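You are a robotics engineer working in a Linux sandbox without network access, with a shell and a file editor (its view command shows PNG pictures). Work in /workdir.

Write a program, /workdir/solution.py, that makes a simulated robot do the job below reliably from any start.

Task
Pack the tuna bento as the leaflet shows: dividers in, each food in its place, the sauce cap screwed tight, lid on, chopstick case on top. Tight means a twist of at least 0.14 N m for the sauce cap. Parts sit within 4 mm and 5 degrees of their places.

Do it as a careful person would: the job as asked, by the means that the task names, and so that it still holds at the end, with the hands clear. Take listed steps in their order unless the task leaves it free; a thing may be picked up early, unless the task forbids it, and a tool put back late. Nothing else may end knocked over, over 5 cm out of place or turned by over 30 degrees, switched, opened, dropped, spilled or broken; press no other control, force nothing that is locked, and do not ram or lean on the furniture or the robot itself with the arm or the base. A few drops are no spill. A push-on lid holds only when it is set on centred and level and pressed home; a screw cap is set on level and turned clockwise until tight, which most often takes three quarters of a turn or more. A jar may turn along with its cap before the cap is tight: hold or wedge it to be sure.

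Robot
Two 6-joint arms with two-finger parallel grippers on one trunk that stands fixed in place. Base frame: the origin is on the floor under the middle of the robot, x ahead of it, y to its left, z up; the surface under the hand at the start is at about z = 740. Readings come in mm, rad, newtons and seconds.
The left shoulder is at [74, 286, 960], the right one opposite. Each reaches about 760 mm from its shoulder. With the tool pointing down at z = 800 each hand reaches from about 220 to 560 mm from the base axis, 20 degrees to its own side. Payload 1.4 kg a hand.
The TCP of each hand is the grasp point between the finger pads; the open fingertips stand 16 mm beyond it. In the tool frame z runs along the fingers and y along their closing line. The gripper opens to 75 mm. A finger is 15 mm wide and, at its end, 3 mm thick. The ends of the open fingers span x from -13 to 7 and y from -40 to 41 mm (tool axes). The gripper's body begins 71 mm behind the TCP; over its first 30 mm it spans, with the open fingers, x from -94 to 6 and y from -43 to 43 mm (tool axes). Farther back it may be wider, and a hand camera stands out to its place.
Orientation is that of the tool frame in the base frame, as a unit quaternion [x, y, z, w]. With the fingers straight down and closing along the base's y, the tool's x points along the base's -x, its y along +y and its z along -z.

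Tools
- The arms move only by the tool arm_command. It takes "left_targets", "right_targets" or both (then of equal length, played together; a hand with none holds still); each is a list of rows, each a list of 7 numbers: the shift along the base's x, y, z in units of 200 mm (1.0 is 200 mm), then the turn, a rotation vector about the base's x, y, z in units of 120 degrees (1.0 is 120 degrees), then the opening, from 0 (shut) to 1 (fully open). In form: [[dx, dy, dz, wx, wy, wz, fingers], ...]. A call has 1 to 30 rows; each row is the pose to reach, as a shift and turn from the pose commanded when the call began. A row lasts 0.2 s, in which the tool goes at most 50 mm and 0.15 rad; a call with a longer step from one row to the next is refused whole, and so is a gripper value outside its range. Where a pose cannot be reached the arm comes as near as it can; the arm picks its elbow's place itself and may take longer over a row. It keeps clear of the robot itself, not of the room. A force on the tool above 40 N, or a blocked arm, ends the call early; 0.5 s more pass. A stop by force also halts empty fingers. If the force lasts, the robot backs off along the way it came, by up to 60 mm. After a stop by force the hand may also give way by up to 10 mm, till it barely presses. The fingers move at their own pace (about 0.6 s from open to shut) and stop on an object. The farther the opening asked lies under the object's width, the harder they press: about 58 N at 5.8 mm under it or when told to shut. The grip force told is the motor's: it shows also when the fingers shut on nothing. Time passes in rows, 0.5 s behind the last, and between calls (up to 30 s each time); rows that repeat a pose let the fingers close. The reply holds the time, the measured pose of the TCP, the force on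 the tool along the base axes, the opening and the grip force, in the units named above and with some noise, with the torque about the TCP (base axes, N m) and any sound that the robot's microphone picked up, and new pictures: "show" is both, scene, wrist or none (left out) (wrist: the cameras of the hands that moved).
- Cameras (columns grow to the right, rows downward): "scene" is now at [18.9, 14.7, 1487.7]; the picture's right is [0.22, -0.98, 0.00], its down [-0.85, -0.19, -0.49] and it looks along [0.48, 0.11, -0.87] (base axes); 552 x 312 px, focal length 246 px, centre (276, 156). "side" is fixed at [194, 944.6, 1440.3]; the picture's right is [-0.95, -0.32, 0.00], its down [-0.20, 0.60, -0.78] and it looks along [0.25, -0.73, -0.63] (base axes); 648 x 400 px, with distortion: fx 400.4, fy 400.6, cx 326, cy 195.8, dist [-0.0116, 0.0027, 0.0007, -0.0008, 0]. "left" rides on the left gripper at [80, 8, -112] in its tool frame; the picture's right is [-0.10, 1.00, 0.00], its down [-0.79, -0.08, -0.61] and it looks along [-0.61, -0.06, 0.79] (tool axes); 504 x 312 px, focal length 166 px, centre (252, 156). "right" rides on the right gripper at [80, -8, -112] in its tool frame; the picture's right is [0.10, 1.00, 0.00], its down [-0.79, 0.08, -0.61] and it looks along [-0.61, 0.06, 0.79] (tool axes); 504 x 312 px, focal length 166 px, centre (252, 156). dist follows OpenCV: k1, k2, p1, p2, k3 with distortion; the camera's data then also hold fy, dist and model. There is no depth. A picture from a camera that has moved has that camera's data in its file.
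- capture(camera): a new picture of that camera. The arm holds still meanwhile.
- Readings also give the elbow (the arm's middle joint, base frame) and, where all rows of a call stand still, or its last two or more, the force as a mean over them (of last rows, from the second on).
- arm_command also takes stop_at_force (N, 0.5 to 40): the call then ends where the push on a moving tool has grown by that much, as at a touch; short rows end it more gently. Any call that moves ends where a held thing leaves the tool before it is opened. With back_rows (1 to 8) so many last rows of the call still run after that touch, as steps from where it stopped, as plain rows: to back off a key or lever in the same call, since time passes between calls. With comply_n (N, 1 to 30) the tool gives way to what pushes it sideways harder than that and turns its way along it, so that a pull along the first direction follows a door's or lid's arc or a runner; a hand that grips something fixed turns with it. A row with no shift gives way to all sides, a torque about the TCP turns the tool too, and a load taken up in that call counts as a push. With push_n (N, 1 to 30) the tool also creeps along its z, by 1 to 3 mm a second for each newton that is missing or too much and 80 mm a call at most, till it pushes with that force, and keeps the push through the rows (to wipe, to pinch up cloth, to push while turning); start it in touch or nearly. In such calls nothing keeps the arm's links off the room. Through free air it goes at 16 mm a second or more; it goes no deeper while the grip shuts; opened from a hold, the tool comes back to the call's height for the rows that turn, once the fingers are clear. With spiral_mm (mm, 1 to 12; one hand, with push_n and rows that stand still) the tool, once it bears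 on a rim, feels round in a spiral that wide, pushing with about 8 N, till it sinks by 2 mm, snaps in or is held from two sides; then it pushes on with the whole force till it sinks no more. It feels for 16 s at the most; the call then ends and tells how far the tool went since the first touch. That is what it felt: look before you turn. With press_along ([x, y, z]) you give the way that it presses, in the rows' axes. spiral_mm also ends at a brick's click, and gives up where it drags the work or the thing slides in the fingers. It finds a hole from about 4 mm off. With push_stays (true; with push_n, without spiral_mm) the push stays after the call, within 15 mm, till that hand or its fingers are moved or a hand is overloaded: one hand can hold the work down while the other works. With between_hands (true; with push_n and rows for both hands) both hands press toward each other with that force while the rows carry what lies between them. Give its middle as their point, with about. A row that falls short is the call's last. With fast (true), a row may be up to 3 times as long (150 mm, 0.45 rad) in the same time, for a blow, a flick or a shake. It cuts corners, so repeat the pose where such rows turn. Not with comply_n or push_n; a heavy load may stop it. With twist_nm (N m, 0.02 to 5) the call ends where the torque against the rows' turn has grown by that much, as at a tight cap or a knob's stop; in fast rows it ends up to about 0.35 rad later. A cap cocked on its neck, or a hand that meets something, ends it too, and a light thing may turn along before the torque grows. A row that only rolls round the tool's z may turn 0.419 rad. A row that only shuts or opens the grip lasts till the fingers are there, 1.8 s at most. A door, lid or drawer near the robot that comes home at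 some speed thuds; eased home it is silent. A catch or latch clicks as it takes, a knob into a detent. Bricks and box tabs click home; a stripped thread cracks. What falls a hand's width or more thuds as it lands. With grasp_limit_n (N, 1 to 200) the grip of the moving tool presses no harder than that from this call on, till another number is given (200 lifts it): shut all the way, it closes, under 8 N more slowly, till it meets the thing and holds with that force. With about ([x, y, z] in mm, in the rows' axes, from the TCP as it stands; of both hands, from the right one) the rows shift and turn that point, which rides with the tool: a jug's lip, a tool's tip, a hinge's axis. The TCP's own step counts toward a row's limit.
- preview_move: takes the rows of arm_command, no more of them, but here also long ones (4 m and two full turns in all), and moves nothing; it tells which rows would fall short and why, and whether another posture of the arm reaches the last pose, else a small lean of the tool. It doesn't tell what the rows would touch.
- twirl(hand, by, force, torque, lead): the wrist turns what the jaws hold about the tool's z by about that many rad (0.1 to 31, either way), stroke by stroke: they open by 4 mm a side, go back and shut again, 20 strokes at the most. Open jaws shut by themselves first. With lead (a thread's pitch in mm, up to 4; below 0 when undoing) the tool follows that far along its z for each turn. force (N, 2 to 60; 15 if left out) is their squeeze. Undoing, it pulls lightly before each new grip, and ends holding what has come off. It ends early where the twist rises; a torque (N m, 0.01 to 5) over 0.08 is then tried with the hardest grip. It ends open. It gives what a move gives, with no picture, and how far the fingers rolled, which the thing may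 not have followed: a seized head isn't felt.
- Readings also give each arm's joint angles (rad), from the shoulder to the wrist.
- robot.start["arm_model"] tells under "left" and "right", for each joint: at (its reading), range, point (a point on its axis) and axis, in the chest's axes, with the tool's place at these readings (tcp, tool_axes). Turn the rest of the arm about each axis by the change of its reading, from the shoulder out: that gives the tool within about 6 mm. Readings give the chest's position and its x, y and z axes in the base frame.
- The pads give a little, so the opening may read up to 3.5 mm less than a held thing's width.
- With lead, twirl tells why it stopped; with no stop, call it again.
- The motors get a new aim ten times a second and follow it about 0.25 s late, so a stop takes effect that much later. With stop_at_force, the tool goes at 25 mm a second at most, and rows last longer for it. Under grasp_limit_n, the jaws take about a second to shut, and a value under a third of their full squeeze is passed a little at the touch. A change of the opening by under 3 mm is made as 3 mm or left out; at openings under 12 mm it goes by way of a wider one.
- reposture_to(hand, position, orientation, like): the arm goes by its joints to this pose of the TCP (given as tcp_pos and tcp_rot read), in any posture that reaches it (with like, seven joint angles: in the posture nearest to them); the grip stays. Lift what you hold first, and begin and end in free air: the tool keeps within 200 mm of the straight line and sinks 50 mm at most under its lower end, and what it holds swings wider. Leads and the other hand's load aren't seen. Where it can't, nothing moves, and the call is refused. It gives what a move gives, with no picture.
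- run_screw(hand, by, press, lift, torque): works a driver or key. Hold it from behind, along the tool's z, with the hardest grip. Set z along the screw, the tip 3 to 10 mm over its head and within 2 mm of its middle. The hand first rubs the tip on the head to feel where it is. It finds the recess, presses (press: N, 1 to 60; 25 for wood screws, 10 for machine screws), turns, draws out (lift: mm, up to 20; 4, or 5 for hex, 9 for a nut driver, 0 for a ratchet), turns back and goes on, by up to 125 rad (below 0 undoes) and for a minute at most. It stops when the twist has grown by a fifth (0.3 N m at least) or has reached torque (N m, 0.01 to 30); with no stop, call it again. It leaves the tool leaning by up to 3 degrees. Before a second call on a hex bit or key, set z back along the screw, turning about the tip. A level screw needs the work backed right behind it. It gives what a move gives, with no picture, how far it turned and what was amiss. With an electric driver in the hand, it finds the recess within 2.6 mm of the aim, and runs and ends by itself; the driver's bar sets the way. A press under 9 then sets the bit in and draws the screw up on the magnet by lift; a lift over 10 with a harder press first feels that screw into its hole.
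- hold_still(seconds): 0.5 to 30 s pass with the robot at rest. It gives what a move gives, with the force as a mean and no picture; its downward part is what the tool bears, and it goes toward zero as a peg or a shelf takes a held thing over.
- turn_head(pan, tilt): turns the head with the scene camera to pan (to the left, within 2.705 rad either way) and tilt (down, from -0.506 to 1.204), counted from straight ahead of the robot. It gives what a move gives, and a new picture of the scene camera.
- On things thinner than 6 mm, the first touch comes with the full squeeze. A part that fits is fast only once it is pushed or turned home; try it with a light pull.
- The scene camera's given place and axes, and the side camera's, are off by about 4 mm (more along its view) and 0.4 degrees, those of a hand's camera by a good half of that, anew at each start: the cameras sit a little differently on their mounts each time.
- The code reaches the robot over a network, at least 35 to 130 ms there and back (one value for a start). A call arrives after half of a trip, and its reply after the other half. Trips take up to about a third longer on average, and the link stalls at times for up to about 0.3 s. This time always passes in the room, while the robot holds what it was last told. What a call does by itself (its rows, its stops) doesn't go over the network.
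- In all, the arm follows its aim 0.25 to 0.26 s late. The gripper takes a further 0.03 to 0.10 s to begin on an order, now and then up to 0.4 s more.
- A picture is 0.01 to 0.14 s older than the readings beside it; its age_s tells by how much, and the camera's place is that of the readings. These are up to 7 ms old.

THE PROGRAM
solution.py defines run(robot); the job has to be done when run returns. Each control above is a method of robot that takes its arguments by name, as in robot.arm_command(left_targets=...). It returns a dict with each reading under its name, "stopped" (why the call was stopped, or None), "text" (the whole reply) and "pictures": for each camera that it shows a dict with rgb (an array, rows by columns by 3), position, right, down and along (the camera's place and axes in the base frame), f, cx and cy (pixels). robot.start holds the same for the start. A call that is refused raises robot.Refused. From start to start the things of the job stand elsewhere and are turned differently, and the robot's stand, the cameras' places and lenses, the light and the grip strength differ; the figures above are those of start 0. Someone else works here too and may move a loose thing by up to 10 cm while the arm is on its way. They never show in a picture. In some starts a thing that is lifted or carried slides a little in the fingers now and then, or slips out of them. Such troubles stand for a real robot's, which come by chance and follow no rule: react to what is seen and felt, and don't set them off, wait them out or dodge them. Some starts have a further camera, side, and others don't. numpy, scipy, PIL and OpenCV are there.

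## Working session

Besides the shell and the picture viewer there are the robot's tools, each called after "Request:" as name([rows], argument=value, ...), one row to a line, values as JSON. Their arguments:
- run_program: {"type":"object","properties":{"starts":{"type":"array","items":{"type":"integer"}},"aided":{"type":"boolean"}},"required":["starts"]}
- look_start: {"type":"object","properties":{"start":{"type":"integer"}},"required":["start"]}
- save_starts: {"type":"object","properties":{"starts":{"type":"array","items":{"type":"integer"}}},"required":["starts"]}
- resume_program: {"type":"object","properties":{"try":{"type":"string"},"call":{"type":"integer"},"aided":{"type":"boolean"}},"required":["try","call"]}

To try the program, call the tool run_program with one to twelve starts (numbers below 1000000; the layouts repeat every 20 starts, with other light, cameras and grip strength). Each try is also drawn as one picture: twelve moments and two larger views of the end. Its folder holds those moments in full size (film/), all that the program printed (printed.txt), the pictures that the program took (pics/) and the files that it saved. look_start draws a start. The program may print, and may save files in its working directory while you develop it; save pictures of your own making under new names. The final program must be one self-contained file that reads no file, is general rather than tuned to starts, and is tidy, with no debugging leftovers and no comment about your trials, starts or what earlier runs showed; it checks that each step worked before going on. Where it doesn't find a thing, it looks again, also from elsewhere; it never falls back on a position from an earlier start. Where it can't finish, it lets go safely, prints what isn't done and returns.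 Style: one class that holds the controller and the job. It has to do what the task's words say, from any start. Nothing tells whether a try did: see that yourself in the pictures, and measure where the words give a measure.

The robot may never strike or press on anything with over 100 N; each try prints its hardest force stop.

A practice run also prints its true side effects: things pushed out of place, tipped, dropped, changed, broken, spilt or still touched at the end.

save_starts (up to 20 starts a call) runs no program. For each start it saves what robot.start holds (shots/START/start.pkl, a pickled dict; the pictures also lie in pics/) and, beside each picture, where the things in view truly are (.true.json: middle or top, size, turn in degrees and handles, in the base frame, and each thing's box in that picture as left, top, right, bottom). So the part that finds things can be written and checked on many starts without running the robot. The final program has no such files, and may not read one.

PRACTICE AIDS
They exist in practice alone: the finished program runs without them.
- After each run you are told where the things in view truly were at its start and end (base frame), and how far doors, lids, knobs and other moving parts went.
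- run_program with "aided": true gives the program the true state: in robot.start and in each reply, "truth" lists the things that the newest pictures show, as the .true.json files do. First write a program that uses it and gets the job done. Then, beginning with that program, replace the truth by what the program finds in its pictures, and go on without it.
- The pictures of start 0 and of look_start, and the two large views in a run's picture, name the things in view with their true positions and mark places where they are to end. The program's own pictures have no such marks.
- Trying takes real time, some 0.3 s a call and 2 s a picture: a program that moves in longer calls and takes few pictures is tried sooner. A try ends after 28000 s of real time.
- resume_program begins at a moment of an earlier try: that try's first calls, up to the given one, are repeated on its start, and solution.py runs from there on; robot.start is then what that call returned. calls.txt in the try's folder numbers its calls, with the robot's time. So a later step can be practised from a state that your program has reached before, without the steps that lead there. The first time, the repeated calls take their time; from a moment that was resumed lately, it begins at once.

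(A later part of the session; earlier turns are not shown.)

```bash
cd /workdir && cat src/18_grips* src/35_hands*
```

```text
# ---------------------------------------------------------------- grips and places

HOVER = 55.0
FINE = np.array([1.0, 1.0, 1.5, 0.02, 0.02, 0.02])
PITCHES = np.array([-45, -35, -25, -16, -8, 0, 8, 16, 25, 33, 40, 45, 48]) * DEG
# Where things are taken if not across their middle: x, y, z, the hand's heading, width, depth of the tips, cost.
HANDLES = {
    'box': [(0, y, 20, heading, 4.6, 16, 0) for y in (-85.8, 85.8) for heading in (0, 180)]
    + [(x, y, 20, heading, 4.6, 16, 0.8) for x in (-121.5, 121.5) for y in (-25, 25) for heading in (90, 270)],
    'divided box': [(0, y, 20, heading, 4.6, 16, 0) for y in (-85.8, 85.8) for heading in (0, 180)],
    'long divider': [(34, 0, 13, 180, 5, 16, 0), (-34, 0, 13, 0, 5, 16, 0)],
    'short divider': [(x, 0, 13, heading, 5, 16, 0.5 * ((x > 0) == (heading == 0)))
                      for x in (-24, 24) for heading in (0, 180)],
    'lid': [(0, 0, 5, heading, 33, 3.5, 0) for heading in (0, 180)]
    + [(0, y, 5, heading, 3.6, 3.5, 3) for y in (-14.7, 14.7) for heading in (0, 180)],
    'case': [(side * x, 0, 0, heading, 22, 4, cost) for side, heading in ((1, 0), (-1, 180))
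             for x, cost in ((0, 0), (60, 0.5), (85, 1.4), (-60, 1.7), (-85, 2.4))],
    'closed pot': [(0, 0, 12, heading, 38.8, 3.5, 0) for heading in range(0, 360, 15)],
}
SQUEEZE = {'box': 58, 'divided box': 58, 'long divider': 58, 'short divider': 58, 'lid': 30, 'case': 25, 'pot': 15,
           'cap': 45, 'closed pot': 30}
SOFT_SQUEEZE = 3.5
CAPPED = ('cap', 'closed pot')
# Things that look the same on their side, and the width below which they lie so between the pads.
NARROW = {'rice ball': 29.85, 'omelette': 24.0}
# The leaflet's places: x to the right and y to the back for someone who faces the gold fan, and the turn.
PLACES = {'long divider': [(0, 0, 0)], 'short divider': [(-40.2, 0, 90), (40.2, 0, 90)],
          'tuna': [(-24.5, 43, 0), (24.5, 43, 0), (0, 43, 0)], 'omelette': [(64, 43, 0), (98, 43, 0)],
          'rice ball': [(-99, 43, 0), (-63, 43, 0)], 'ginger cup': [(18.75, -43, 0)], 'bean cup': [(-18.75, -43, 0)],
          'roll': [(-99, -43, 0), (-63, -43, 0)], 'pot': [(81, -43, 0)], 'lid': [(0, 0, 0)], 'case': [(0, 0, 0)]}
# The left arm's joint angles at which it shows the pot to the right hand, and the twist that it gives the cap.
SHOWING, TIGHT = np.array([-0.35, 0.52, 1.7, 0.15, -0.55, 0]), 0.2


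def resting_frame(shape, pose):
    """The turn, in a thing's own frame, whose z is the axis that points most nearly up."""
    up = pose[2, :3]
    if abs(up[2]) > norm(up[:2]):
        return turn(1, np.pi * (up[2] < 0))
    heading = np.arctan2(up[1], up[0])
    return turn(2, np.round(heading / (np.pi / 2)) * np.pi / 2 if shape.period else heading) @ turn(1, np.pi / 2)


def levelled(shape, pose):
    """The pose set level on the side that is lowest, with the middle at z = 0, and the middle's height over that side."""
    rest = resting_frame(shape, pose)
    level = shift(*pose[:2, 3]) @ turn(2, yaw_of(pose @ rest)) @ inv(rest)
    return level, abs(level[2, :3]) @ shape.half if shape.period else shape.half[2 * int(abs(level[2, 2]) > 0.5)]


def handles(kind, pose):
    """Where a thing that lies like this can be taken: poses in its frame whose y is the closing line, and for
    each the width, the depth of the fingertips, the cost, and how far along and up the grip may be shifted."""
    shape = SHAPES[kind]
    rest = resting_frame(shape, pose) if shape.small else np.eye(4)
    half = abs(rest[:3, :3].T) @ shape.half if shape.period else np.roll(shape.half, int(abs(rest[2, 2]) < 0.5))
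    circular = not shape.period and abs(rest[2, 2]) > 0.5
    if kind in HANDLES and (shape.period or circular):
        rows = [row + (0, 0) for row in HANDLES[kind]]
    else:
        deepest = max(half[2] - 4.5, 3)
        rows = [(0, 0, 0, heading, 2 * half[int(heading % 180 == 0)], depth, 0.1 * (deepest - depth),
                 max(half[int(heading % 180 > 0)] - 9, 0) * (not circular), 0.3 * half[2])
                for heading in range(0, 360, 15 if circular else 90) for depth in {deepest, 3, 0.5}]
    x, y, z, heading, *figures = np.array(rows).T
    return rest @ shift(x, y, z) @ turn(2, heading * DEG), np.array(figures).T


def grip_poses(anchors, figures, draws):
    """The tool's poses for grips at these handles, the same once the pads have set the thing straight between
    them, and their costs.  A draw is pitch, skew, incline and the shares of the shifts along and up."""
    (_, depth, cost, along, rise), (pitch, skew, incline, *shares) = figures.T, draws.T
    corner = (7 * abs(np.sin(pitch)) - depth * (1 - np.cos(pitch))).clip(0) * (rise == 0)
    along, rise = along * shares[0], rise * shares[1]
    anchors, hand = anchors @ shift(along, 0, rise + corner), turn(1, pitch) @ FLIP @ shift(2.5, 0, depth - 16)
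    return (anchors @ turn(2, skew) @ turn(0, incline) @ hand, anchors @ turn(0, incline / 2 * (rise > 0)) @ hand,
            cost + 1.2 * abs(pitch) + 4 * abs(skew) + 4 * abs(incline) + 0.15 * rise
            + np.interp(abs(along), [0, 8, 16], [0, 0.5, 4.5]))


def backed(tools, distance):
    """The tool's poses drawn upward by this distance, in the plane of its fingers."""
    way = unit([0, 0, 1] - tools[..., :3, 1] * tools[..., 2:3, 1]) * np.asarray(distance)[..., None]
    return shift(*np.moveaxis(way, -1, 0)) @ tools



def either_way(poses, costs):
    """The goals for a large thing that may have these poses or be turned end for end."""
    return lambda grip: (np.r_[poses, poses @ turn(2, np.pi)], np.r_[costs, costs])


    def set_room(self, rack):
        """The board, the table, the leaflet and the wall, by the pose of the long divider's place in the rack."""
        rack = shift(*rack[:2, 3], BOARD_Z + 17) @ turn(2, yaw_of(rack))
        self.board = rack @ shift(57.6, 0, -22)
        self.floors = [(self.board, BOARD_HALF, 0), (shift(0, 0, TABLE_Z - 50), np.array([2e3, 2e3, 50]), 0)]
        self.fixtures = [(rack @ shift(x, y, -12), np.array([8.0, 7, 5]), 0)
                         for x, span in ((0, 70), (-38, 49), (-76, 49)) for y in (-span, span)]
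        self.leaflet = (rack @ shift(278, 0, -27) @ turn(1, 28 * DEG) @ shift(10, 0, 165), np.array([10.0, 235, 140]), 0)
        self.fixtures += [self.leaflet, (rack @ shift(0, -800, 0), np.array([900.0, 100, 900]), 0),
                          (shift(0, 0, 700), np.array([165.0, 480, 195]), 0)]
        self.fixtures += [(shift(x, y, 900), np.array([radius, radius, height]), radius)
                          for x, y, radius, height in ((60, 300, 75.0, 140), (60, -300, 75.0, 140), (0, 0, 60.0, 700))]

    # ------------------------------------------------------------ choosing grips and spots

    def crowding(self, tools, widths, thing):
        """How hard it is for the open hand to get to these poses round the thing, and the best openings for it."""
        slack, balls = np.array([[1.5], [4], [7], [10]]), hand_points(0)
        openings = np.minimum(widths + 2 * slack + np.zeros(len(tools)), 75)
        ways = backed(tools, np.array([0, 8, 20, 36])[:, None, None])
        gaps = (distances(carry(ways, opened(balls, openings)), self.solids([thing])) - balls[:, 3]).min(0)
        costs = 0.3 * (5 - gaps.min(-1)).clip(0) + 0.4 * (2.5 - gaps.min(-1)).clip(0) + 0.12 * (15 - gaps[..., -len(BODY_POINTS):].min(-1)).clip(0)
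        costs = np.where(np.minimum.accumulate(gaps.min(-1)) > 0.5, costs + 0.08 * (10 - slack), np.inf)[1:]
        return costs.min(0), openings[1 + costs.argmin(0), np.arange(len(tools))]

    def rough_draws(self, hand, thing, anchors, figures):
        """Seeks grips that come at the thing askew, for where it lies at the end of the arm's reach."""
        low = np.array([-0.85, -0.42, -0.55, -1, 0] if thing.shape.small else [-0.7, 0, -0.26, 0, 0])
        high = np.array([1.25, 0.42, 0.55, 1, 1] if thing.shape.small else [0.9, 0, 0.26, 0, 0])
        rows, draws = self.rng.integers(len(anchors), size=4000), self.rng.uniform(low, high, (4000, 5))
        pose, balls, solids = self.where(thing), hand_points(0, 30), self.solids([thing])
        for step in (0.15, 0.1, 0.06, 0.04, 0.025, 0.015, 0.01):
            poses, _, costs = grip_poses(anchors[rows], figures[rows], draws)
            tools = pose @ poses
            q = self.rough_joints(hand, tools)
            short = norm((forward(hand, inverse(hand, tools)) - tools)[:, :3, 3], axis=1)
            points = carry(tools, opened(balls, figures[rows, 0] + 14))
            gap, margin = (distances(points, solids) - balls[:, 3]).min(1), joint_margin(q)
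            costs += 0.5 * short + stretch(q) + 4 * (0.3 - margin).clip(0) + 50 * (0.12 - margin).clip(0)
            costs += 0.4 * (5 - gap).clip(0) + (2.5 - gap).clip(0)
            best = np.argsort(costs)[:100]
            rows, draws = np.tile(rows[best], 15), np.tile(draws[best], (15, 1))
            draws[100:] = (draws[100:] + step * (high - low) * self.rng.standard_normal((1400, 5))).clip(low, high)
        return rows[:300], draws[:300]

    def grips(self, hand, thing, rough):
        """The grips that this hand can take on the thing, about in the order of their cost."""
        if thing.holder in SIDE:
            if thing.holder == hand:
                yield SimpleNamespace(held=inv(thing.pose), width=self.arms[hand].width, least=0, cost=0)
            return
        pose = self.where(thing)
        anchors, figures = handles(thing.kind, pose)
        rows, pitch = grid(np.arange(len(anchors)), PITCHES)
        draws = np.c_[pitch, np.zeros((len(rows), 4))]
        if rough:
            rows, draws = map(np.concatenate, zip((rows, draws), self.rough_draws(hand, thing, anchors, figures)))
        poses, held, least = grip_poses(anchors[rows], figures[rows], draws)
        least += self.awkwardness(hand, pose @ poses) + 2.5 * thing.ambiguous * (figures[rows, 0] > 40)
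        least[np.isinf(self.awkwardness(hand, backed(pose @ poses, HOVER)))] = np.inf
        for failed in thing.shunned:
            least += 1.5 * (norm(untwist(inv(failed) @ pose @ poses) / [20, 20, 20, 0.5, 0.5, 0.5], axis=1) < 1)
        order = np.argsort(least)[:np.isfinite(least).sum()]
        for first in range(0, len(order), 50):
            some = order[first:first + 50]
            costs, openings = self.crowding(pose @ poses[some], figures[rows[some], 0] + 14 * abs(draws[some, 1]), thing)
            for k, cost, opening in zip(some, costs, openings):
                if np.isfinite(cost):
                    yield SimpleNamespace(pose=poses[k], held=held[k], width=figures[rows[k], 0], opening=opening,
                                          least=least[k], cost=least[k] + cost)

    def plan(self, hand, thing, goals, rough=False, bound=np.inf):
        """The cheapest way to take the thing and set it down at one of the poses that goals(grip) offers."""
        best, worst = None, 50 if thing.holder == hand and not thing.shape.small else np.inf
        for grip in islice(self.grips(hand, thing, rough), 600):
            if grip.least >= bound:
                break
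            poses, costs = goals(grip)
            tools = poses @ grip.held
            costs = costs + grip.cost + self.awkwardness(hand, tools)
            some = np.argsort(costs)[:min(8, (costs < bound).sum())]
            if len(some):
                costs = (costs[some] + self.crowding(tools[some], grip.width, thing)[0].clip(0, worst)
                         + 0.3 * self.awkwardness(hand, shift(z=HOVER) @ tools[some]))
                if costs.min() < bound:
                    bound = costs.min()
                    best = SimpleNamespace(hand=hand, grip=grip, goal=poses[some[costs.argmin()]], cost=bound)
        return best

    def seats(self, thing):
        """The goals that put the thing in its place in the box.  The cap also has to be turned there."""
        poses = self.where(self.box) @ thing.place @ turn(2, np.arange(0, 2 * np.pi, thing.shape.period or np.pi / 12))
        free, rate = (0.11, 35) if thing.kind in CAPPED else (0.3 if thing.shape.period else 0.15, 8)

        def goals(grip):
            cramped = thing is self.cap and max(14 - (self.awkwardness('left', poses @ grip.held) < 1).sum(), 0)
            return poses, rate * max(tilt_of(grip.held @ FLIP) - free, 0) + 0.45 * cramped

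        return goals

    def stands(self, thing, up):
        """The goals that stand a small thing on the board for the left hand, with this axis of it upward."""
        spots = carry(self.board, np.c_[tuple(grid(np.arange(-138, 139, 12), np.arange(-410, 411, 12), [5]))])
        room = distances(spots + [0, 0, 6], self.solids([thing], floor=False))
        costs = (norm(spots[:, :2] - [60, 300], axis=1) - 400).clip(0) / 60 + (48 - room).clip(0) / 8
        costs += (55 - distances(spots, [(self.where(self.box), self.box.shape.half + 20, 0)])).clip(0) / 10
        costs = np.where(room > 32, costs, np.inf)
        if thing.holder != 'left':
            costs += (norm(spots[:, :2] - [60, -300], axis=1) - 440).clip(0) / 80
        chosen = []
        while len(chosen) < 14 and np.isfinite(costs.min()):
            chosen.append(np.r_[spots[costs.argmin()], costs.min()])
            costs[norm(spots - chosen[-1][:3], axis=1) < 35] = np.inf
        x, y, z, costs = np.reshape(chosen, (-1, 4)).T[..., None]
        heading, incline, pitch = grid(np.arange(18) * np.pi / 9, [0, -0.3, 0.3][:3 if thing.ambiguous else 1], PITCHES)
        tools, corners = turn(2, heading) @ turn(0, incline) @ turn(1, pitch) @ FLIP, corner_points(thing.shape)

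        def goals(grip):
            turns = tools @ inv(grip.held)
            turns[:, :3, 3] = 0
            lean = np.arccos((turns[:, 2, :3] @ up).clip(-1, 1))
            some = lean < np.where(incline, 0.15, 0.42)
            poses = shift(x, y, z - carry(turns[some], corners)[..., 2].min(1)) @ turns[some]
            return poses.reshape(-1, 4, 4), (costs + (6 * lean + abs(incline))[some]).ravel()

        return goals

    def flat_poses(self, thing, ys):
        """Poses in which a large thing lies level with the board, about the left arm."""
        x, y, yaw = grid(np.arange(-175, 171, 15), ys, np.arange(12) * np.pi / 12)
        return self.board @ shift(x, y, 5 + thing.shape.half[2]) @ turn(2, yaw)

    def footprint(self, thing, poses):
        x, y, z = thing.shape.half
        return carry(poses, np.c_[tuple(grid(np.linspace(-x, x, 13), np.linspace(-y, y, int(y / 10) + 2), [7 - z]))])

    def sidings(self, thing, taken, gone=()):
        """Poses in which the lid or the case lies safely out of the way, and their costs.  taken holds further
        things with the poses that they are to have; those that are gone don't count where they are now."""
        poses = self.flat_poses(thing, np.arange(-150, 640, 15))
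        far = norm(poses[:, :2, 3] - [60, 300], axis=1)
        corners = carry(poses, corner_points(thing.shape, 999))
        local, beyond = carry(inv(self.board), corners), self.beyond_board(corners).max(1)
        on_table = (local[..., 1].min(1) > BOARD_HALF[1] + 8) & (local[..., 1].max(1) < 730)
        on_board = (beyond < -4) | (self.beyond_board(poses[:, :3, 3]) < -45)
        costs = (far - 450).clip(0) / 60 + 0.7 * (on_board & (beyond > 0))
        poses[on_table, 2, 3] += TABLE_Z - BOARD_Z
        keep = (on_table & (local[..., 0].min(1) > -178) | on_board) & (far < 620)
        solids = self.solids([thing, *gone], floor=False) + [(pose, other.shape.half, 0) for other, pose in taken]
        room = distances(self.footprint(thing, poses[keep]), solids).min(1)
        return poses[keep][room > 12], (costs[keep] + (30 - room).clip(0) / 12)[room > 12]

    def clearing(self, berth, things):
        """What it costs to get these things out of the way of a box at this pose, and where they would go."""
        cost, taken = 0, [(self.box, berth)]
        for k, thing in enumerate(things):
            poses, costs = self.sidings(thing, taken, things[:k])
            if not len(poses):
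                return np.inf, taken
            cost, taken = cost + costs.min(), taken + [(thing, poses[costs.argmin()])]
        return cost, taken

    def box_costs(self, poses):
        """How hard it would be for the left hand to fill a box at these poses."""
        u, v, heading = np.array([(u, v, heading) for v in (-43, 43) for u, heading in (
            (-99, 0), (-63, np.pi), (63, 0), (99, np.pi))]).T
        tools = poses[:, None, None] @ shift(u, v) @ turn(2, heading) @ turn(1, np.array([[0], [0.2], [-0.2]])) @ FLIP
        costs = self.awkwardness('left', tools) + [[0], [0.5], [0.5]]
        across = poses[:, None, None] @ shift([-40, 40], 0, 13) @ turn(2, np.array([[1], [-1]]) * np.pi / 2) @ FLIP
        costs = np.c_[costs.min(1), self.awkwardness('left', across).min(1)].clip(0, 8)
        return 2 * costs.mean(1) + costs.max(1)

    # ------------------------------------------------------------ taking and setting down

    def confirm(self, view, thing):
        """Observes the thing, allowing for a small shift if it isn't where it was."""
        if self.observe(view, thing):
            return True
        before, size = self.cov.copy(), thing.shape.half.max()
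        if thing.holder in SIDE:
            self.cov[np.ix_(thing.rows, thing.rows)] += 25 * self.arms[thing.holder].sliding
        else:
            flat = thing.shape.small or self.beyond_board(carry(self.where(thing), corner_points(thing.shape, 60))).max() < 0
            self.loosen(thing, 5, *(0, 0) if flat else (2, 2 / size), 4 / size)
        if self.observe(view, thing):
            return True
        self.cov = before
        return False

    def mistrust(self, thing):
        """Something is amiss at this thing: it is to be looked at anew, and so is what may have got next to it."""
        for other in self.known():
            near = norm((self.where(other) - self.where(thing))[:3, 3]) < 150
            other.doubtful = other.doubtful or other is thing or near and other.shape.small and other.holder is None

    def obscure(self, thing, hand):
        """A red divider doesn't show against the box's red lining, and the fingers hide too much of a food that they hold."""
        if thing.kind.endswith('divider'):
            return self.in_box(carry(self.where(thing), corner_points(thing.shape, 60))).any()
        return thing.holder == hand and thing.shape.small and thing.kind not in CAPPED

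    def look(self, hand, needed=(), others=()):
        """Takes a picture in which the needed things have to be seen; the others are observed if they show."""
        view = self.picture(hand)
        for thing in others:
            if self.obscure(thing, hand):
                continue
            if thing.holder == hand or self.shown(view, thing) > 0.4:
                self.confirm(view, thing)
        for thing in needed:
            if not self.confirm(view, thing):
                thing.doubtful = True
                raise RuntimeError(f'the {thing.kind} is not where it was')
        return view

    def look_round(self, view, point, without):
        """Checks on the small things near this point."""
        for thing in self.known(without):
            loose = thing.holder not in SIDE and (not thing.seated or thing is self.pot)
            if thing.shape.small and loose and norm(self.where(thing)[:2, 3] - point[:2]) < 85:
                if self.shown(view, thing) > 0.85 and not self.confirm(view, thing) and thing.holder is None:
                    thing.doubtful = True

    def aim(self, hand, target, watch, tolerance=FINE, looks=3):
        """Brings the tool to target(), looking anew at the watched things after each move."""
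        self.look(hand, others=watch)
        for _ in range(looks):
            if abs(self.miss(hand, target()) / tolerance).max() < 1.2:
                break
            self.settle(hand, target(), tolerance)
            self.look(hand, others=watch)

    def reach(self, hand, tool, opening=None):
        self.use(hand)
        if not self.travel(hand, self.joints_for(hand, tool), opening):
            raise RuntimeError(f'the {hand} hand finds no free way')

    def approach(self, hand, tool, speed=50):
        if not self.slide(hand, tool, speed):
            raise RuntimeError(f'the {hand} hand was stopped on its way')

    def withdraw(self, hand, distance=HOVER):
        if not self.slide(hand, backed(self.tool(hand), distance)):
            self.slide(hand, backed(self.tool(hand), distance / 2) @ shift(z=-distance / 2))

    def fingers(self, hand, opening, **options):
        arm = self.arms[hand]
        if arm.command is None:
            self.regain_command(hand)
        self.play(hand, [arm.command] * 3, opening, **options)
        return arm.width

    def grasp(self, hand, thing, grip):
        """Closes on the thing; its pose is from now on kept in the tool's frame."""
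        arm, askew = self.arms[hand], abs(untwist(inv(grip.pose) @ grip.held)[3:])
        width = self.fingers(hand, 0, grasp_limit_n=SQUEEZE.get(thing.kind, SOFT_SQUEEZE))
        give = 5 if thing.kind in SQUEEZE else 9
        if not max(grip.width - give, 0.8) < width < grip.width + 3.5 + 25 * askew.sum():
            self.fingers(hand, grip.opening)
            self.mistrust(thing)
            raise RuntimeError(f'the fingers did not close on the {thing.kind} as they should')
        slip = untwist(inv(self.tool(hand)) @ self.where(thing) @ grip.pose) * [1, 0, 1, 0, 1, 0]
        pose = twist(slip) @ inv(grip.held)
        lever = np.eye(6)
        lever[:3, 3:] = np.cross(pose[:3, 3], np.eye(3))
        lever = np.kron(np.eye(2), pose[:3, :3].T) @ lever
        size = max(thing.shape.half.max(), 25)
        wobble = np.array([0.5 / size + 0.005, 1.2 / size, 0.3 / size]) + 0.7 * askew
        cov, arm.sliding = (lever @ np.diag(np.square(spreads)) @ lever.T
                            for spreads in ([0.8, 0.4, 0.9, *wobble], [0.4, 0.1, 1.0, 0.002, 0.9 / size, 0.002]))
        for each in (cov, arm.sliding) * (not thing.shape.period):
            each[5], each[:, 5] = 0, 0
        self.assume(thing, self.tool(hand) @ pose, cov, hand)
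        arm.hold = max(0.55 * grip.width if grip.width > 10 else 0, 0.7)
        if thing.kind == 'rice ball' and askew.sum() >= 0.1:
            thing.ambiguous = True
        if thing.ambiguous and grip.width < 40:
            self.gauge(thing, grip, askew.sum() < 0.1)
        thing.tumbled, thing.seated, thing.shunned = False, False, []

    def gauge(self, thing, grip, straight_on):
        """A thing that looks the same on its side is then narrower between the pads.  One that is held by its
        corners is wider; it is taken to be rolled a little, so that it gets set down off that edge."""
        arm, roll = self.arms[thing.holder], np.eye(4)
        width = arm.width + 0.25 * arm.squeeze
        if width > 2 * thing.shape.half[0] + 2:
            roll = turn(1, 0.3)
        elif straight_on:
            thing.ambiguous = False
            roll = turn(1, np.pi / 2 * ((width < NARROW[thing.kind]) != (grip.width < NARROW[thing.kind])))
        axes, cov = np.kron(np.eye(2), roll[:3, :3]), self.cov[np.ix_(thing.rows, thing.rows)]
        self.assume(thing, self.where(thing) @ roll, axes.T @ cov @ axes, thing.holder)
        arm.sliding = axes.T @ arm.sliding @ axes

    def find_end(self, hand, divider):
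        """Looks straight down on a divider's end, which tells where it is along its length."""
        eye = (inv(self.where(divider)) @ self.tool(hand) @ CAMERA_MOUNT[hand])[0, 3]
        way = self.where(divider)[:3, 0] * (np.sign(eye) * (divider.shape.half[0] + 8) - eye)
        self.slide(hand, shift(*way) @ self.tool(hand))
        view = self.look(hand, [divider])
        off = lengthwise(view, divider.shape, inv(self.camera(view)) @ self.where(divider))
        if abs(off) > 2:
            divider.pose = divider.pose @ shift(off)
            self.cov[divider.rows[0], divider.rows[0]] += 6

    def take(self, thing, way):
        """Comes down on the thing and closes the fingers on it."""
        hand, grip = way.hand, way.grip
        at = lambda up: backed(self.where(thing) @ grip.pose, up)
        by_box = thing is not self.box and distances(at(0)[:3, 3], [(self.where(self.box), self.box.shape.half, 0)]) < 59
        watch = [self.box] * bool(by_box) + [thing]
        self.reach(hand, at(HOVER), grip.opening)
        fresh, self.examined = self.examined is thing, None
        view = self.look(hand, [thing] * (not fresh), watch if fresh else watch[:-1])
        self.look_round(view, self.where(thing)[:3, 3], [thing])
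        if thing in self.dividers:
            self.find_end(hand, thing)
        if np.isinf(self.crowding(at(0)[None], grip.width, thing)[0] + self.awkwardness(hand, at(0))):
            raise RuntimeError(f'the {thing.kind} has to be taken another way')
        thing.shunned.append(at(0))
        top = carry(self.where(thing), corner_points(thing.shape))[:, 2].max()
        near = min(top + 7 - (at(0) @ [0, 0, 16, 1])[2], HOVER - 10)
        self.approach(hand, at(near))
        self.aim(hand, lambda: at(near), watch, FINE * max(1, (grip.opening - grip.width) / 9))
        self.approach(hand, at(0), 40)
        self.aim(hand, lambda: at(0), watch, FINE * 1.3, 1)
        if norm(self.miss(hand, at(0))[:3]) > 6:
            self.mistrust(thing)
            raise RuntimeError(f'the fingers do not get round the {thing.kind}')
        thing.origin = self.where(thing)
        self.grasp(hand, thing, grip)

    def pick(self, thing, way):
        if thing.holder != way.hand:
            self.take(thing, way)
            self.withdraw(way.hand, HOVER + 25 * (thing is self.box))
            self.arms[way.hand].lifted = self.tool(way.hand)
            if not self.obscure(thing, way.hand):
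                self.look_at_load(way.hand)

    def look_at_load(self, hand, needed=()):
        """Things may slide in the fingers on the way: sees anew how the held one lies."""
        thing = self.held(hand)
        self.cov[np.ix_(thing.rows, thing.rows)] += self.arms[hand].sliding
        return self.look(hand, needed, [thing])

    def over(self, hand, goal, holder, up):
        """The tool's pose that holds its load this far over a goal, given in the holder's frame."""
        return self.frame(holder) @ shift(z=up) @ goal @ inv(self.held(hand).pose)

    def release(self, hand, goal, holder, sideways):
        """Lets go of the load, which is taken to come to rest level at about the goal, and draws back."""
        thing, arm = self.held(hand), self.arms[hand]
        cost, opening = self.crowding(self.tool(hand)[None] @ shift(z=-2), arm.width, thing)
        goal, size = self.frame(holder) @ goal, thing.shape.half.max()
        level, height = levelled(thing.shape, goal)
        pose = shift(*self.where(thing)[:2, 3], carry(goal, corner_points(thing.shape))[:, 2].min() + height)
        pose = pose @ turn(2, yaw_of(self.where(thing) @ inv(goal))) @ shift(*-level[:3, 3]) @ level
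        self.assume(thing, pose, self.spread(thing, pose, sideways, 0.5, min(0.6 / size, 0.01), sideways / size), holder)
        if holder == 'box':
            self.loosen(self.box, 0.5, 0, 0, 0.004)
        self.fingers(hand, opening[0] if np.isfinite(cost[0]) else arm.width + 7)
        self.withdraw(hand)

    def set_down(self, hand, goal):
        """Sets the load down on the board or the table."""
        thing = self.held(hand)
        self.reach(hand, self.over(hand, goal, None, HOVER + 25 * (thing is self.box)))
        self.take_bearings(self.look_at_load(hand))
        if thing is self.box:
            goal = shift(*0.7 * (goal - self.where(thing))[:2, 3]) @ goal
        self.approach(hand, self.over(hand, goal, None, 8))
        if thing is not self.box:
            self.settle(hand, self.over(hand, goal, None, 8), FINE * [3, 3, 1.3, 3, 3, 3])
        self.approach(hand, self.over(hand, goal, None, -3 * (thing is self.box)), 25)
        self.leave(hand, goal)

    def leave(self, hand, goal):
        """Lets go of the load on the board or the table, and sees that it stays there."""
        thing = self.held(hand)
        self.release(hand, goal, None, 4)
        if not thing.shape.small:
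            pose = self.where(thing)
            self.assume(thing, *self.resting(thing, pose, thing.shape.half[2])[0])
        thing.doubtful = thing.tumbled = not self.confirm(self.picture(hand), thing)
```

```bash
cd /workdir && cat src/20_class.py
```

```text
# ---------------------------------------------------------------- the controller and the job

KINDS = (['box', 'lid', 'case', 'long divider'] + ['short divider'] * 2 + ['tuna'] * 3 + ['omelette'] * 2
         + ['rice ball'] * 2 + ['ginger cup', 'bean cup'] + ['roll'] * 2 + ['pot', 'cap'])
PARKED = {'left': np.array([1.25, -0.15, 1.5, 1.4, 0, 0]), 'right': np.array([-0.15, -0.4, 1.3, 1.4, 0, 0])}
JOINT_LEVER = np.array([400, 450, 450, 250, 180, 120])
# How far a joint may jump as it breaks loose, backward and forward.
JOINT_JOLT = np.array([[2, 9, 5, 4, 2.5, 2.5], [2, 5, 5, 4, 2.5, 2.5]]) / 1e3
JOINT_CHOICES = np.c_[tuple(grid(*[[0, 1]] * 6))][1:]


class BentoPacker:
    def __init__(self, robot):
        self.robot = robot
        self.rng = np.random.default_rng(0)
        self.arms = {hand: SimpleNamespace(q=None, goal=None, command=None, slack=np.zeros(6), errors=ERROR_MEAN.copy(),
                                           width=75.0, squeeze=0, opening=75.0, margin=45, hold=0, sliding=None, lifted=None,
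                                           gaps=[], rows=np.arange(36) + 36 * k)
                     for k, hand in enumerate(SIDE)}
        self.things = [SimpleNamespace(number=k, kind=kind, shape=SHAPES[kind], pose=None, holder=None, origin=None,
                                       place=None, seated=False, doubtful=False, tumbled=False, ambiguous=False,
                                       ignored=False, heading=np.zeros(3), shunned=[], tries=0,
                                       rows=np.arange(6) + 72 + 6 * k)
                       for k, kind in enumerate(KINDS)]
        self.box, self.lid, self.case, *self.dividers = self.things[:6]
        self.pot, self.cap = self.things[-2:]
        self.cov = np.diag(np.r_[ERROR_SPREAD, ERROR_SPREAD, np.zeros(6 * len(KINDS))]**2)
        self.gains, self.fixtures, self.floors, self.board, self.leaflet = {}, [], [], None, None
        self.front, self.examined, self.packed, self.box_cost = np.eye(4), None, [], np.inf
        self.capping = self.tight = False
        self.take_readings(robot.start)

    # ------------------------------------------------------------ moving the arms

    def take_readings(self, reply):
        for hand, arm in self.arms.items():
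            angles, side = reply[hand + '_joint angles'], SIDE[hand]
            tool = forward(hand, [-side * angles[0], angles[1], angles[3], angles[4],
                                  side * (angles[5] - np.pi / 2), side * angles[6]])
            tool[:3, 3] = reply[hand + '_tcp_pos']
            self.joints_moved(arm, inverse(hand, tool))
            arm.width, arm.squeeze = reply[hand + '_width'], reply[hand + '_grip_force']
        return reply

    def joints_moved(self, arm, q):
        """Follows the joints' play; the wandering part of the errors is forgotten with the way covered."""
        if arm.q is not None:
            moved = np.sign(q - arm.q) * np.maximum(abs(q - arm.q) - 0.0015, 0)
            arm.slack = np.clip(arm.slack + moved / 0.003, -1, 1)
            kept, rows = np.exp(-norm(moved) / 0.6 - 0.2 * np.minimum(abs(moved) / 0.01, 1)), arm.rows[WANDER]
            arm.errors[WANDER] *= kept
            self.cov[rows] *= kept[:, None]
            self.cov[:, rows] *= kept
            self.cov[rows, rows] += (1 - kept**2) * ERROR_SPREAD[WANDER]**2
        arm.q = q
        if arm.command is None:
            arm.goal = q

    def tool(self, hand):
        arm = self.arms[hand]
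        return true_tool(hand, arm.q, arm.slack, arm.errors)

    def joints_for(self, hand, tools):
        """The readings at which the tool truly has these poses, coming from where the arm is."""
        arm, q = self.arms[hand], inverse(hand, tools)
        for _ in range(3):
            slack = np.clip(arm.slack + (q - arm.q) / 0.006, -1, 1)
            q = inverse(hand, forward(hand, q) @ inv(true_tool(hand, q, slack, arm.errors)) @ tools)
        return q

    def regain_command(self, hand):
        """Rows count from the commanded pose, which is unknown at the start and after a stop: set it anew."""
        arm = self.arms[hand]
        q = np.clip(arm.q, JOINT_LOW, JOINT_HIGH)
        tool = forward(hand, q - JOINT_SINK)
        arm.command, arm.goal = q, q
        try:
            self.take_readings(self.robot.reposture_to(hand=hand, position=tool[:3, 3].tolist(),
                                                       orientation=Rotation.from_matrix(tool[:3, :3]).as_quat().tolist()))
        except self.robot.Refused:
            arm.command = arm.q + JOINT_SINK

    def play(self, hand, commands, opening=None, **options):
        """Runs the arm through these joint commands; returns the last reply, or None if it was stopped."""
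        arm = self.arms[hand]
        if arm.command is None:
            self.regain_command(hand)
        arm.opening = arm.opening if opening is None else float(np.clip(opening, 0, 75))
        dense = [arm.command]
        for q in commands:
            step = untwist(inv(forward(hand, dense[-1])) @ forward(hand, q))
            count = int(max(norm(step[:3]) / 44, norm(step[3:]) / 0.135, abs(q - dense[-1]).max() / 0.15)) + 1
            dense += list(np.linspace(dense[-1], q, count + 1)[1:])
        for first in range(1, len(dense), 30):
            start, tools = (forward(hand, q - JOINT_SINK) for q in (arm.command, dense[first:first + 30]))
            rows = np.c_[(tools - start)[:, :3, 3] / 200, untwist(tools @ inv(start))[:, 3:] / (120 * DEG),
                         np.full(len(tools), arm.opening / 75)]
            reply = self.take_readings(self.robot.arm_command(**{hand + '_targets': rows.tolist()}, **options))
            arm.command = dense[first + len(tools) - 1]
            if reply['stopped'] or 'push_n' in options or any('out of reach' in key for key in reply):
                for each in self.arms.values():
                    each.command, each.goal = None, each.q
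                reply = None
                break
        self.check_hold(hand)
        return reply

    def check_hold(self, hand):
        arm, thing = self.arms[hand], self.held(hand)
        if thing is not None and arm.width < arm.hold:
            pose = self.where(thing)
            self.assume(thing, shift(z=BOARD_Z + thing.shape.half[2] - pose[2, 3]) @ pose, np.eye(6))
            thing.doubtful = thing.tumbled = True
            raise RuntimeError(f'the {thing.kind} slipped out of the fingers')

    def follow(self, hand, path, opening=None, rest=2, **options):
        """Follows a path of readings, each joint led by as much as friction holds it back."""
        arm = self.arms[hand]
        if arm.command is None:
            self.regain_command(hand)
        path = np.vstack([arm.goal, path])
        lag = friction_lag(hand, path)
        lead, commands = np.clip((arm.command - arm.goal) / lag[0], -1, 1), []
        for k in range(1, len(path)):
            lead = np.clip(lead + (path[k] - path[k - 1]) / 0.004, -1, 1)
            commands.append(path[k] + lead * lag[k])
        arm.goal = path[-1]
        return self.play(hand, commands + commands[-1:] * rest, opening, **options)

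    def sweep(self, hand, way, pace):
        """A path by the joints through these angles, which slows down towards each of them."""
        path = [self.arms[hand].goal]
        for goal in way:
            start = path[-1]
            step = untwist(inv(forward(hand, start)) @ forward(hand, goal))
            count = max(norm(step[:3]) / 34, norm(step[3:]) / 0.11, abs(goal - start).max() / 0.11) / pace
            if count > 0.05:
                share = np.r_[np.linspace(0, 1 - 0.4 / max(count, 1), int(count) + 2)[1:], 1]
                path += list(start + share[:, None] * (goal - start))
        return path[1:] + path[-1:]

    def miss(self, hand, target):
        return untwist(inv(self.tool(hand)) @ target)

    def settle(self, hand, target, tolerance, tries=6):
        """Works the tool up to this pose against the joints' friction, moving as few joints as will do."""
        arm, tolerance = self.arms[hand], np.array(tolerance)
        for _ in range(tries):
            miss = self.miss(hand, target) / tolerance
            if arm.command is None or abs(miss).max() < 1:
                break
            slopes = (untwist(inv(forward(hand, arm.q)) @ forward(hand, arm.q + 1e-5 * np.eye(6))) / tolerance).T * 1e5
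            some = slopes * JOINT_CHOICES[:, None]
            ways = np.linalg.solve(np.swapaxes(some, 1, 2) @ some + 400 * np.eye(6), (miss @ some)[..., None])[..., 0]
            jolt = (JOINT_CHOICES * (norm(slopes, axis=0) * JOINT_JOLT[(ways > 0) * 1, np.arange(6)])**2).sum(1)
            way = ways[np.argmin(((ways @ slopes.T - miss)**2).sum(1) + 0.4 * jolt)]
            sign = np.sign(way)
            lag = friction_lag(hand, arm.q)
            lead = np.clip(sign * (arm.command - arm.q) + np.maximum(0.002, 0.6 * abs(way)),
                           lag + arm.errors[12:18] * (1 - sign * arm.slack) + abs(way), 1.4 * lag + 0.012 + abs(way))
            self.play(hand, [np.where(sign, arm.q + sign * lead, arm.command)] * 3)
        self.relax(hand)

    def relax(self, hand):
        """Takes the strain off joints that stick far behind their command, lest they jump later."""
        arm = self.arms[hand]
        lag = friction_lag(hand, arm.q)
        if arm.command is not None and (abs(arm.command - arm.q) > 1.15 * lag).any():
            self.play(hand, [np.clip(arm.command, arm.q - 0.7 * lag, arm.q + 0.7 * lag)])
        arm.goal = arm.q
```

```bash
cd /workdir && cat src/40_job.py | head -330
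```

```text
    # ------------------------------------------------------------ putting things in their places

    def sits(self, thing):
        return thing.seated and not thing.doubtful

    def misfit(self, thing):
        """How far a thing in the box is from its place: sideways, in height, and by tilt or turn in degrees."""
        off = inv(thing.place) @ thing.pose
        turned = abs(wrap(yaw_of(off), thing.shape.period)) if thing.shape.period else 0
        return np.array([norm(off[:2, 3]), abs(off[2, 3]), max(tilt_of(off), turned) / DEG])

    def overhead(self, thing):
        """The tool's pose that has the camera straight over the thing, and shows it and most of the box."""
        heading, pitch, height = grid(np.arange(24) * np.pi / 12, [0.15, 0.35], [222, 250])
        tools = (shift(*self.where(thing)[:2, 3], BOARD_Z + height + 20 * (thing is self.case))
                 @ turn(2, heading) @ turn(1, pitch) @ FLIP @ shift(*-CAMERA_MOUNT['left'][:3, 3]))
        rim = carry(self.where(self.box), corner_points(self.box.shape, 20))
        shows = in_sight('left', tools, rim[rim[:, 2] > BOARD_Z + 30]).mean(1)
        if thing is self.case:
            shows += 2 * in_sight('left', tools, carry(self.where(thing), corner_points(thing.shape, 60))).all(1)
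        way = abs(self.rough_joints('left', tools) - self.arms['left'].q) @ [1, 1, 1, 1, 1, 0.3]
        costs = self.awkwardness('left', tools) + 0.4 * way - 3 * shows
        return tools[np.argmin(costs + (15 - self.clearance(tools, self.bulk('left', 75))).clip(0))]

    def inspect(self, things):
        """Looks straight down on each of these things in the box, and judges whether it is in its place.

        One that was found there before is judged a little more mildly.
        """
        for thing in things:
            self.reach('left', self.overhead(thing), 75)
            view = self.look('left', [self.box])
            self.check_dividers(view)
            flat = self.where(self.box) @ shift(*thing.pose[:2, 3], thing.place[2, 3]) @ turn(2, yaw_of(thing.pose))
            seen, contrast = centre_on(view, thing.shape, inv(self.camera(view)) @ flat)
            if contrast > 0.115 and thing.kind not in ('pot', 'case'):
                self.assume(thing, self.camera(view) @ seen, self.spread(thing, flat, 0.4, 0.3, 0.005, 0.012), 'box')
            else:
                self.loosen(thing, 2, 2.5 if thing is self.case else 0.3, 0.01, 1.5 / thing.shape.half.max())
                thing.doubtful = thing.tumbled = not self.confirm(view, thing)
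            limits = [6, 3, 6] if thing.kind == 'pot' else [3.3, 5.5, 3.9] if thing.seated else [2.8, 5.5, 3.2]
            thing.seated = (self.misfit(thing) < limits).all()

    def check_dividers(self, view):
        """Only their joints hold the short dividers, so a push may swivel them."""
        for divider in self.dividers[1:] * (self.box.kind == 'divided box'):
            angle = swivel(view, inv(self.camera(view)) @ self.where(self.box) @ divider.place)
            if abs(angle) > 3.5 * DEG and divider.tries < 3:
                divider.pose, divider.seated = divider.place @ turn(2, angle), False

    def square_up(self, divider):
        """Takes a swivelled divider by the top of one end and turns it back, then checks on what stands beside it."""
        self.unload('left')
        grips = turn(2, np.array([0, np.pi])) @ shift(-62, 0, 27) @ FLIP
        tools = self.where(self.box) @ np.array([[divider.pose], [divider.place]]) @ grips
        room = self.clearance(tools, hand_points(20), [divider])
        grip = grips[np.argmin((self.awkwardness('left', tools) + 0.3 * (6 - room).clip(0)).sum(0))]
        at = lambda pose, up: self.where(self.box) @ shift(z=up) @ pose @ grip
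        divider.tries += 1
        self.reach('left', at(divider.pose, HOVER), 20)
        self.look('left', [self.box])
        for up in (16, 0):
            self.approach('left', at(divider.pose, up), 30)
            self.aim('left', lambda: at(divider.pose, up), [self.box], FINE * 1.3)
        self.fingers('left', 0, grasp_limit_n=15)
        self.approach('left', at(divider.place, 0), 10)
        self.aim('left', lambda: at(divider.place, 0), [self.box])
        self.fingers('left', 16)
        self.withdraw('left')
        divider.pose, divider.seated = divider.place, True
        self.inspect([thing for thing in self.packed if thing.shape.small and self.sits(thing)])

    def leeway(self, thing, goal, reach, heights):
        """The goal, shifted along the box by up to this much to where the thing has most room on its way down."""
        steps = np.linspace(-reach, reach, 17)
        poses = self.where(self.box) @ shift(steps, 0, np.array(heights)[:, None]) @ goal
        room = distances(carry(poses, corner_points(thing.shape)), self.solids([thing], floor=False)).min((0, 2))
        return shift(steps[np.argmax(np.minimum(room, 9) - 0.1 * abs(steps))]) @ goal

    def come_over(self, thing, goal, up, tolerance=FINE):
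        """Brings the load to this height over its goal in the box, and aims it there."""
        self.reach('left', self.over('left', goal, 'box', max(up + 10, 62)))
        view = self.look_at_load('left', [self.box])
        self.look_round(view, (self.where(self.box) @ goal)[:3, 3], [thing])
        self.approach('left', self.over('left', goal, 'box', up))
        self.aim('left', lambda: self.over('left', goal, 'box', up), [self.box, thing], tolerance)

    def lay_in(self, thing, goal):
        """Sets a food, a cup or the pot on the floor of the box.  One that touches down early has slid in the fingers."""
        self.come_over(thing, self.leeway(thing, goal, 8, [8, 25, 42]), 40, FINE * [1, 1, 2, 1.5, 1.5, 1])
        self.approach('left', self.over('left', self.leeway(thing, goal, 8, [8, 25]), 'box', 9), 35)
        goal = self.leeway(thing, goal, 0.8, [8])
        self.look('left', others=[self.box])
        height = lambda: (self.where(thing) - self.where(self.box) @ goal)[2, 3]
        if height() < 14:
            self.approach('left', self.over('left', goal, 'box', 2.5), 20)
        if height() > 12:
            thing.pose = inv(self.tool('left')) @ shift(z=-9) @ self.where(thing)
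            self.withdraw('left')
            self.stand(thing)
            raise RuntimeError(f'the {thing.kind} does not get down to its place')
        up = height() if height() > 6 else 2.5
        self.aim('left', lambda: self.over('left', goal, 'box', up), [self.box], FINE * [0.9, 0.9, 1.5, 1.3, 1.3, 1])
        self.release('left', goal, 'box', 2)
        self.inspect([thing] + [other for other in self.packed if other.shape.small and self.sits(other)
                                and norm((other.place - thing.place)[:2, 3]) < 45])

    def offsets(self, thing, goal):
        """How far each corner of the load is from where it would be at the goal, along the goal's axes."""
        self.look_at_load('left', [self.box])
        corners = corner_points(thing.shape)
        return carry(inv(self.where(self.box) @ goal) @ self.where(thing), corners) - corners

    def work_in(self, divider, goal, up):
        """Lowers the divider to this height over its goal, or pushes it home if that is below 0.
        Where it catches on a rib, both its ends are wiggled under a light push."""
        self.approach('left', self.over('left', goal, 'box', up), 25)
        for width in (4, 7, 10, None):
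            top = self.offsets(divider, goal)[:, 2].max()
            if top < max(up + 5, 3.5):
                return
            if width is None:
                raise RuntimeError(f'the {divider.kind} does not go in')
            along, one, other = width * np.sin(np.outer([2, 1, 1.5], np.linspace(0, 4 * np.pi, 37)))
            poses = goal @ shift(along / 3, (one + other) / 2) @ turn(2, (one - other) / (2 * divider.shape.half[0]))
            self.follow('left', self.joints_for('left', self.over('left', poses, 'box', top - 9)))
            self.loosen(self.box, 1.5, 0, 0, 0.015)
            self.approach('left', self.over('left', goal, 'box', up), 25)

    def slot_in(self, divider, goal):
        if self.obscure(divider, 'left'):
            self.reach('left', shift(z=30) @ self.arms['left'].lifted)
            self.look_at_load('left')
        self.come_over(divider, goal, 52)
        self.approach('left', self.over('left', goal, 'box', 38), 25)
        self.aim('left', lambda: self.over('left', goal, 'box', 38), [self.box], FINE * [0.8, 0.6, 1, 1, 0.6, 0.4])
        for up in (20, 6, -16):
            self.work_in(divider, goal, up)
        self.approach('left', self.over('left', goal, 'box', 0), 25)
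        if abs(self.offsets(divider, goal)[:, 1]).max() > 4.5:
            raise RuntimeError(f'the {divider.kind} stands beside its slot')
        self.release('left', goal, 'box', 1)
        self.assume(divider, self.where(self.box) @ goal, np.diag(FINE**2) / 4, 'box')
        divider.seated = True
        if all(each.seated for each in self.dividers):
            self.box.kind, self.box.shape = 'divided box', SHAPES['divided box']

    def press_on(self, lid, goal):
        """The lid hides the rim and fits closely: one corner is hooked in first and draws the box into line."""
        corner, hinge = np.array([118.6, 83.1, -5]), unit(np.array([-118.6, 83.1, 0]))

        def hooked(tilt, along, up):
            pose = goal @ shift(*corner + [along, along, 0]) @ twist(np.r_[0, 0, 0, tilt * hinge]) @ shift(*-corner)
            return self.over('left', pose, 'box', up)

        self.reach('left', self.over('left', goal @ shift(-80 * np.sign(lid.pose[0, 0])), 'box', 62))
        self.look_at_load('left', [self.box])
        self.come_over(lid, goal, 55, FINE * 2)
        self.approach('left', hooked(0.07, -3, 14))
        self.settle('left', hooked(0.07, -3, 14), FINE * [0.8, 0.8, 1, 0.5, 0.4, 0.4])
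        for step in ((0.07, -3, -1), (0.07, 4, -1), (0, 4, -2), (0, 0, -6)):
            self.approach('left', hooked(*step), 15)
        self.play('left', [self.arms['left'].command] * 25, push_n=28, press_along=[0, 0, -1])
        self.regain_command('left')
        if (inv(self.where(self.box) @ goal) @ self.where(lid))[2, 3] > 2.5:
            raise RuntimeError('the lid does not go home')
        self.release('left', goal, 'box', 1)
        for thing in self.things:
            if thing.holder == 'box':
                thing.pose, thing.holder, thing.ignored = None, None, True
        self.box.kind, self.box.shape, self.packed = 'closed box', SHAPES['closed box'], []
        self.loosen(self.box, 3, 0, 0, 0.02)
        self.look('left', [self.box])

    def lay_on(self, case, goal):
        """One long edge of the case goes in between the rails first, and leans on one of them while the rest follows."""
        def rolled(angle, aside, up):
            pose = goal @ shift(0, side * (11 + aside), -9) @ turn(0, -side * angle) @ shift(0, -side * 11, 9)
            return self.over('left', pose, 'box', up)

        side = np.sign((inv(self.where(self.box) @ goal) @ [60, 300, 960, 1])[1])
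        self.come_over(case, goal, 26, FINE * 2)
        self.approach('left', rolled(0.25, -3.5, 17), 30)
        self.aim('left', lambda: rolled(0.25, -3.5, 17), [self.box], FINE * [1, 1.2, 1.2, 1.5, 0.7, 0.7], 2)
        for step in ((0.25, -3.5, 6.5), (0.25, 3, 6.5), (0, 3, 5), (0, 0, 1)):
            self.approach('left', rolled(*step), 15)
        self.release('left', goal, 'box', 1.5)
        self.inspect([case])

    # ------------------------------------------------------------ the sauce cap

    def stroke(self, goal):
        """The cap's poses, clockwise, through the longest turn that the wrist can make at this goal."""
        goals = shift(*goal[:3, 3]) @ turn(2, np.arange(0, 2 * np.pi, 0.1))
        tools = self.over('left', goals, 'box', 0)
        costs, roll = self.awkwardness('left', tools), inverse('left', tools)[:, 5]
        easy = [k for k in np.argsort(-roll) if costs[k] < max(1.6, costs.min() + 1)]
        arc = max(np.split(easy, np.flatnonzero(np.diff(roll[easy]) < -0.3) + 1), key=len)
        if len(arc) < 8:
            raise RuntimeError('the wrist cannot turn the cap there')
        return goals[arc]

    def sees_pot(self, goal):
        """Holds the cap over its goal, so that the camera looks past it, and tells whether the pot stands below."""
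        self.reach('left', self.over('left', goal, 'box', 62) @ shift(x=-25))
        view = self.look_at_load('left', [self.box])
        for spread in (2, 7):
            self.loosen(self.pot, spread)
            if self.confirm(view, self.pot):
                return True
        return False

    def set_on(self, arc):
        """Hooks the cap's skirt over the neck on one side, draws the pot into line with it, and levels it.
        Returns a short piece of the arc that begins there."""
        def hooked(tilt, aside, up):
            pose = shift(*(self.pot.pose - arc[0])[:2, 3]) @ arc[first] @ heading
            return self.over('left', pose @ shift(0, side * aside) @ turn(0, -side * tilt) @ inv(heading), 'box', up)

        heading = turn(2, yaw_of(inv(self.cap.pose) @ FLIP))
        first, side = grid(np.arange(max(len(arc) - 17, 1)), [-1, 1])
        tools = np.array([hooked(0.25, 5.5, 16), hooked(0.25, 5.5, 0), hooked(0, -5, -3)])
        hand = carry(tools, hand_points(self.arms['left'].width)[:, :3])
        room = distances(hand, self.solids([self.cap, self.pot])).min((0, 2))
        best = np.argmin(self.awkwardness('left', tools).max(0) + 0.4 * (9 - room).clip(0) + 0.01 * first)
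        first, side = first[best], side[best]
        self.reach('left', self.over('left', arc[first], 'box', 45))
        self.approach('left', hooked(0.25, 5.5, 16))
        self.aim('left', lambda: hooked(0.25, 5.5, 9), [self.box], FINE * [1, 1, 1, 2, 2, 3])
        for step in ((0.25, 5.5, 0), (0.25, -1, 0), (0, -1, -5)):
            self.approach('left', hooked(*step), 15)
        return arc[first:first + 18]

    def turn_down(self, arc):
        """Turns what the left hand holds along the arc, pressing so that the pot doesn't turn along too soon."""
        self.approach('left', self.over('left', arc[0], 'box', -22), 40)
        self.follow('left', self.joints_for('left', self.over('left', arc, 'box', -22)))
        self.approach('left', self.over('left', arc[-1], 'box', -3))
        self.withdraw('left', 65)

    def reshape_pot(self, kind):
        """The pot counts as one thing with its cap while that is on it."""
        pot = self.pot
        rise = shift(z=SHAPES[kind].half[2] - pot.shape.half[2])
        pot.kind, pot.shape, pot.place = kind, SHAPES[kind], pot.place @ rise

    def close_pot(self):
        """Fetches the cap and turns it onto the pot's thread.  It has caught once the pot comes up with it."""
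        cap, pot = self.cap, self.pot
        cap.place = shift(z=19.3) @ pot.place
        if self.fetch(cap) is None:
            return
        arc = self.stroke(cap.place)
        seen = self.sees_pot(arc[0])
        if seen and self.misfit(pot)[0] < 14:
            self.capping = True
            self.turn_down(self.set_on(arc))
        elif self.capping:
            self.reshape_pot('closed pot')
            self.assume(pot, self.where(cap) @ shift(z=-12), self.cov[np.ix_(cap.rows, cap.rows)], 'left')
            cap.pose, cap.holder, cap.ignored = None, None, True
            self.capping = pot.seated = False
            if not seen:
                self.reach('left', self.over('left', shift(z=-12) @ arc[0], 'box', 45))
                self.turn_down(shift(z=-12) @ arc)
        else:
            pot.doubtful = True

    def cap_came_off(self):
        cap, pot = self.cap, self.pot
        self.assume(cap, self.where(pot) @ shift(z=12), self.cov[np.ix_(pot.rows, pot.rows)], 'left')
        self.reshape_pot('pot')
        self.assume(pot, self.where(self.box) @ pot.place, np.diag(FINE**2), 'box')
        pot.doubtful = pot.tumbled = True
        raise RuntimeError('the pot does not hang on the cap')

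    def seal_pot(self):
        """One step towards having the pot in its place with the cap tight; True once it is so."""
        if self.pot.kind == 'closed pot' and not self.tight:
            self.tight = self.tighten()
        elif self.fill() and not self.tight:
            self.close_pot()
        return self.tight and all(map(self.sits, self.packed))

    def tighten(self):
        """Lifts the pot by its cap; the right hand holds it while the left one twists.  True once the cap is tight."""
        pot = self.pot
        if self.fetch(pot) is None:
            return False
        self.reach('left', forward('left', SHOWING))
        self.look_at_load('left')
        axis = shift(z=-12) @ turn(2, yaw_of(inv(pot.pose) @ FLIP)) @ FLIP
        body = self.where(pot) @ axis
        turned = lambda angle: body @ turn(2, angle) @ inv(axis) @ inv(pot.pose)
        grip = lambda back, lower=0: (self.where(pot) @ axis @ turn(2, -0.9) @ turn(1, -np.pi / 2)
                                      @ shift(2.5 + lower, 0, -9 - back))
        self.approach('left', turned(-0.8))
        self.travel('right', self.joints_for('right', grip(130)), 62)
        try:
            for back, lower in ((60, 0), (30, 0), (0, 0), (0, 3), (0, 6)):
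                self.approach('right', grip(back, lower))
                self.aim('right', lambda: grip(back, lower), [pot], FINE * (1.3 + back / 30), 2)
                if not back and self.hold_pot():
                    return self.twist_tight(turned)
            raise RuntimeError('the right hand does not find the pot under the cap')
        finally:
            self.fingers('right', 62)
            self.slide('right', self.tool('right') @ shift(z=-130), 90)

    def hold_pot(self):
        """Closes the right hand on the pot.  It opens again if it meets the cap, which is wider."""
        width = self.fingers('right', 0, grasp_limit_n=30)
        if width < 5:
            self.cap_came_off()
        if not 30 < width < 35.9:
            self.fingers('right', 62)
        return 30 < width < 35.9

    def twist_tight(self, turned):
        """Twists stroke by stroke, till the torque has stopped the wrist twice at about the same angle."""
        stops = 0
        for _ in range(14):
            start = untwist(inv(turned(0)) @ self.tool('left'))[5]
            path = self.joints_for('left', turned(np.arange(start + 0.02, 0.1, 0.02)[:28]))
            stopped = not self.follow('left', path, twist_nm=TIGHT)
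            now = untwist(inv(turned(0)) @ self.tool('left'))[5]
            stops = stops + 1 if stopped and (not stops or now - start < 0.2) else int(stopped)
            if stops == 2:
                return True
            if now > -0.3:
```

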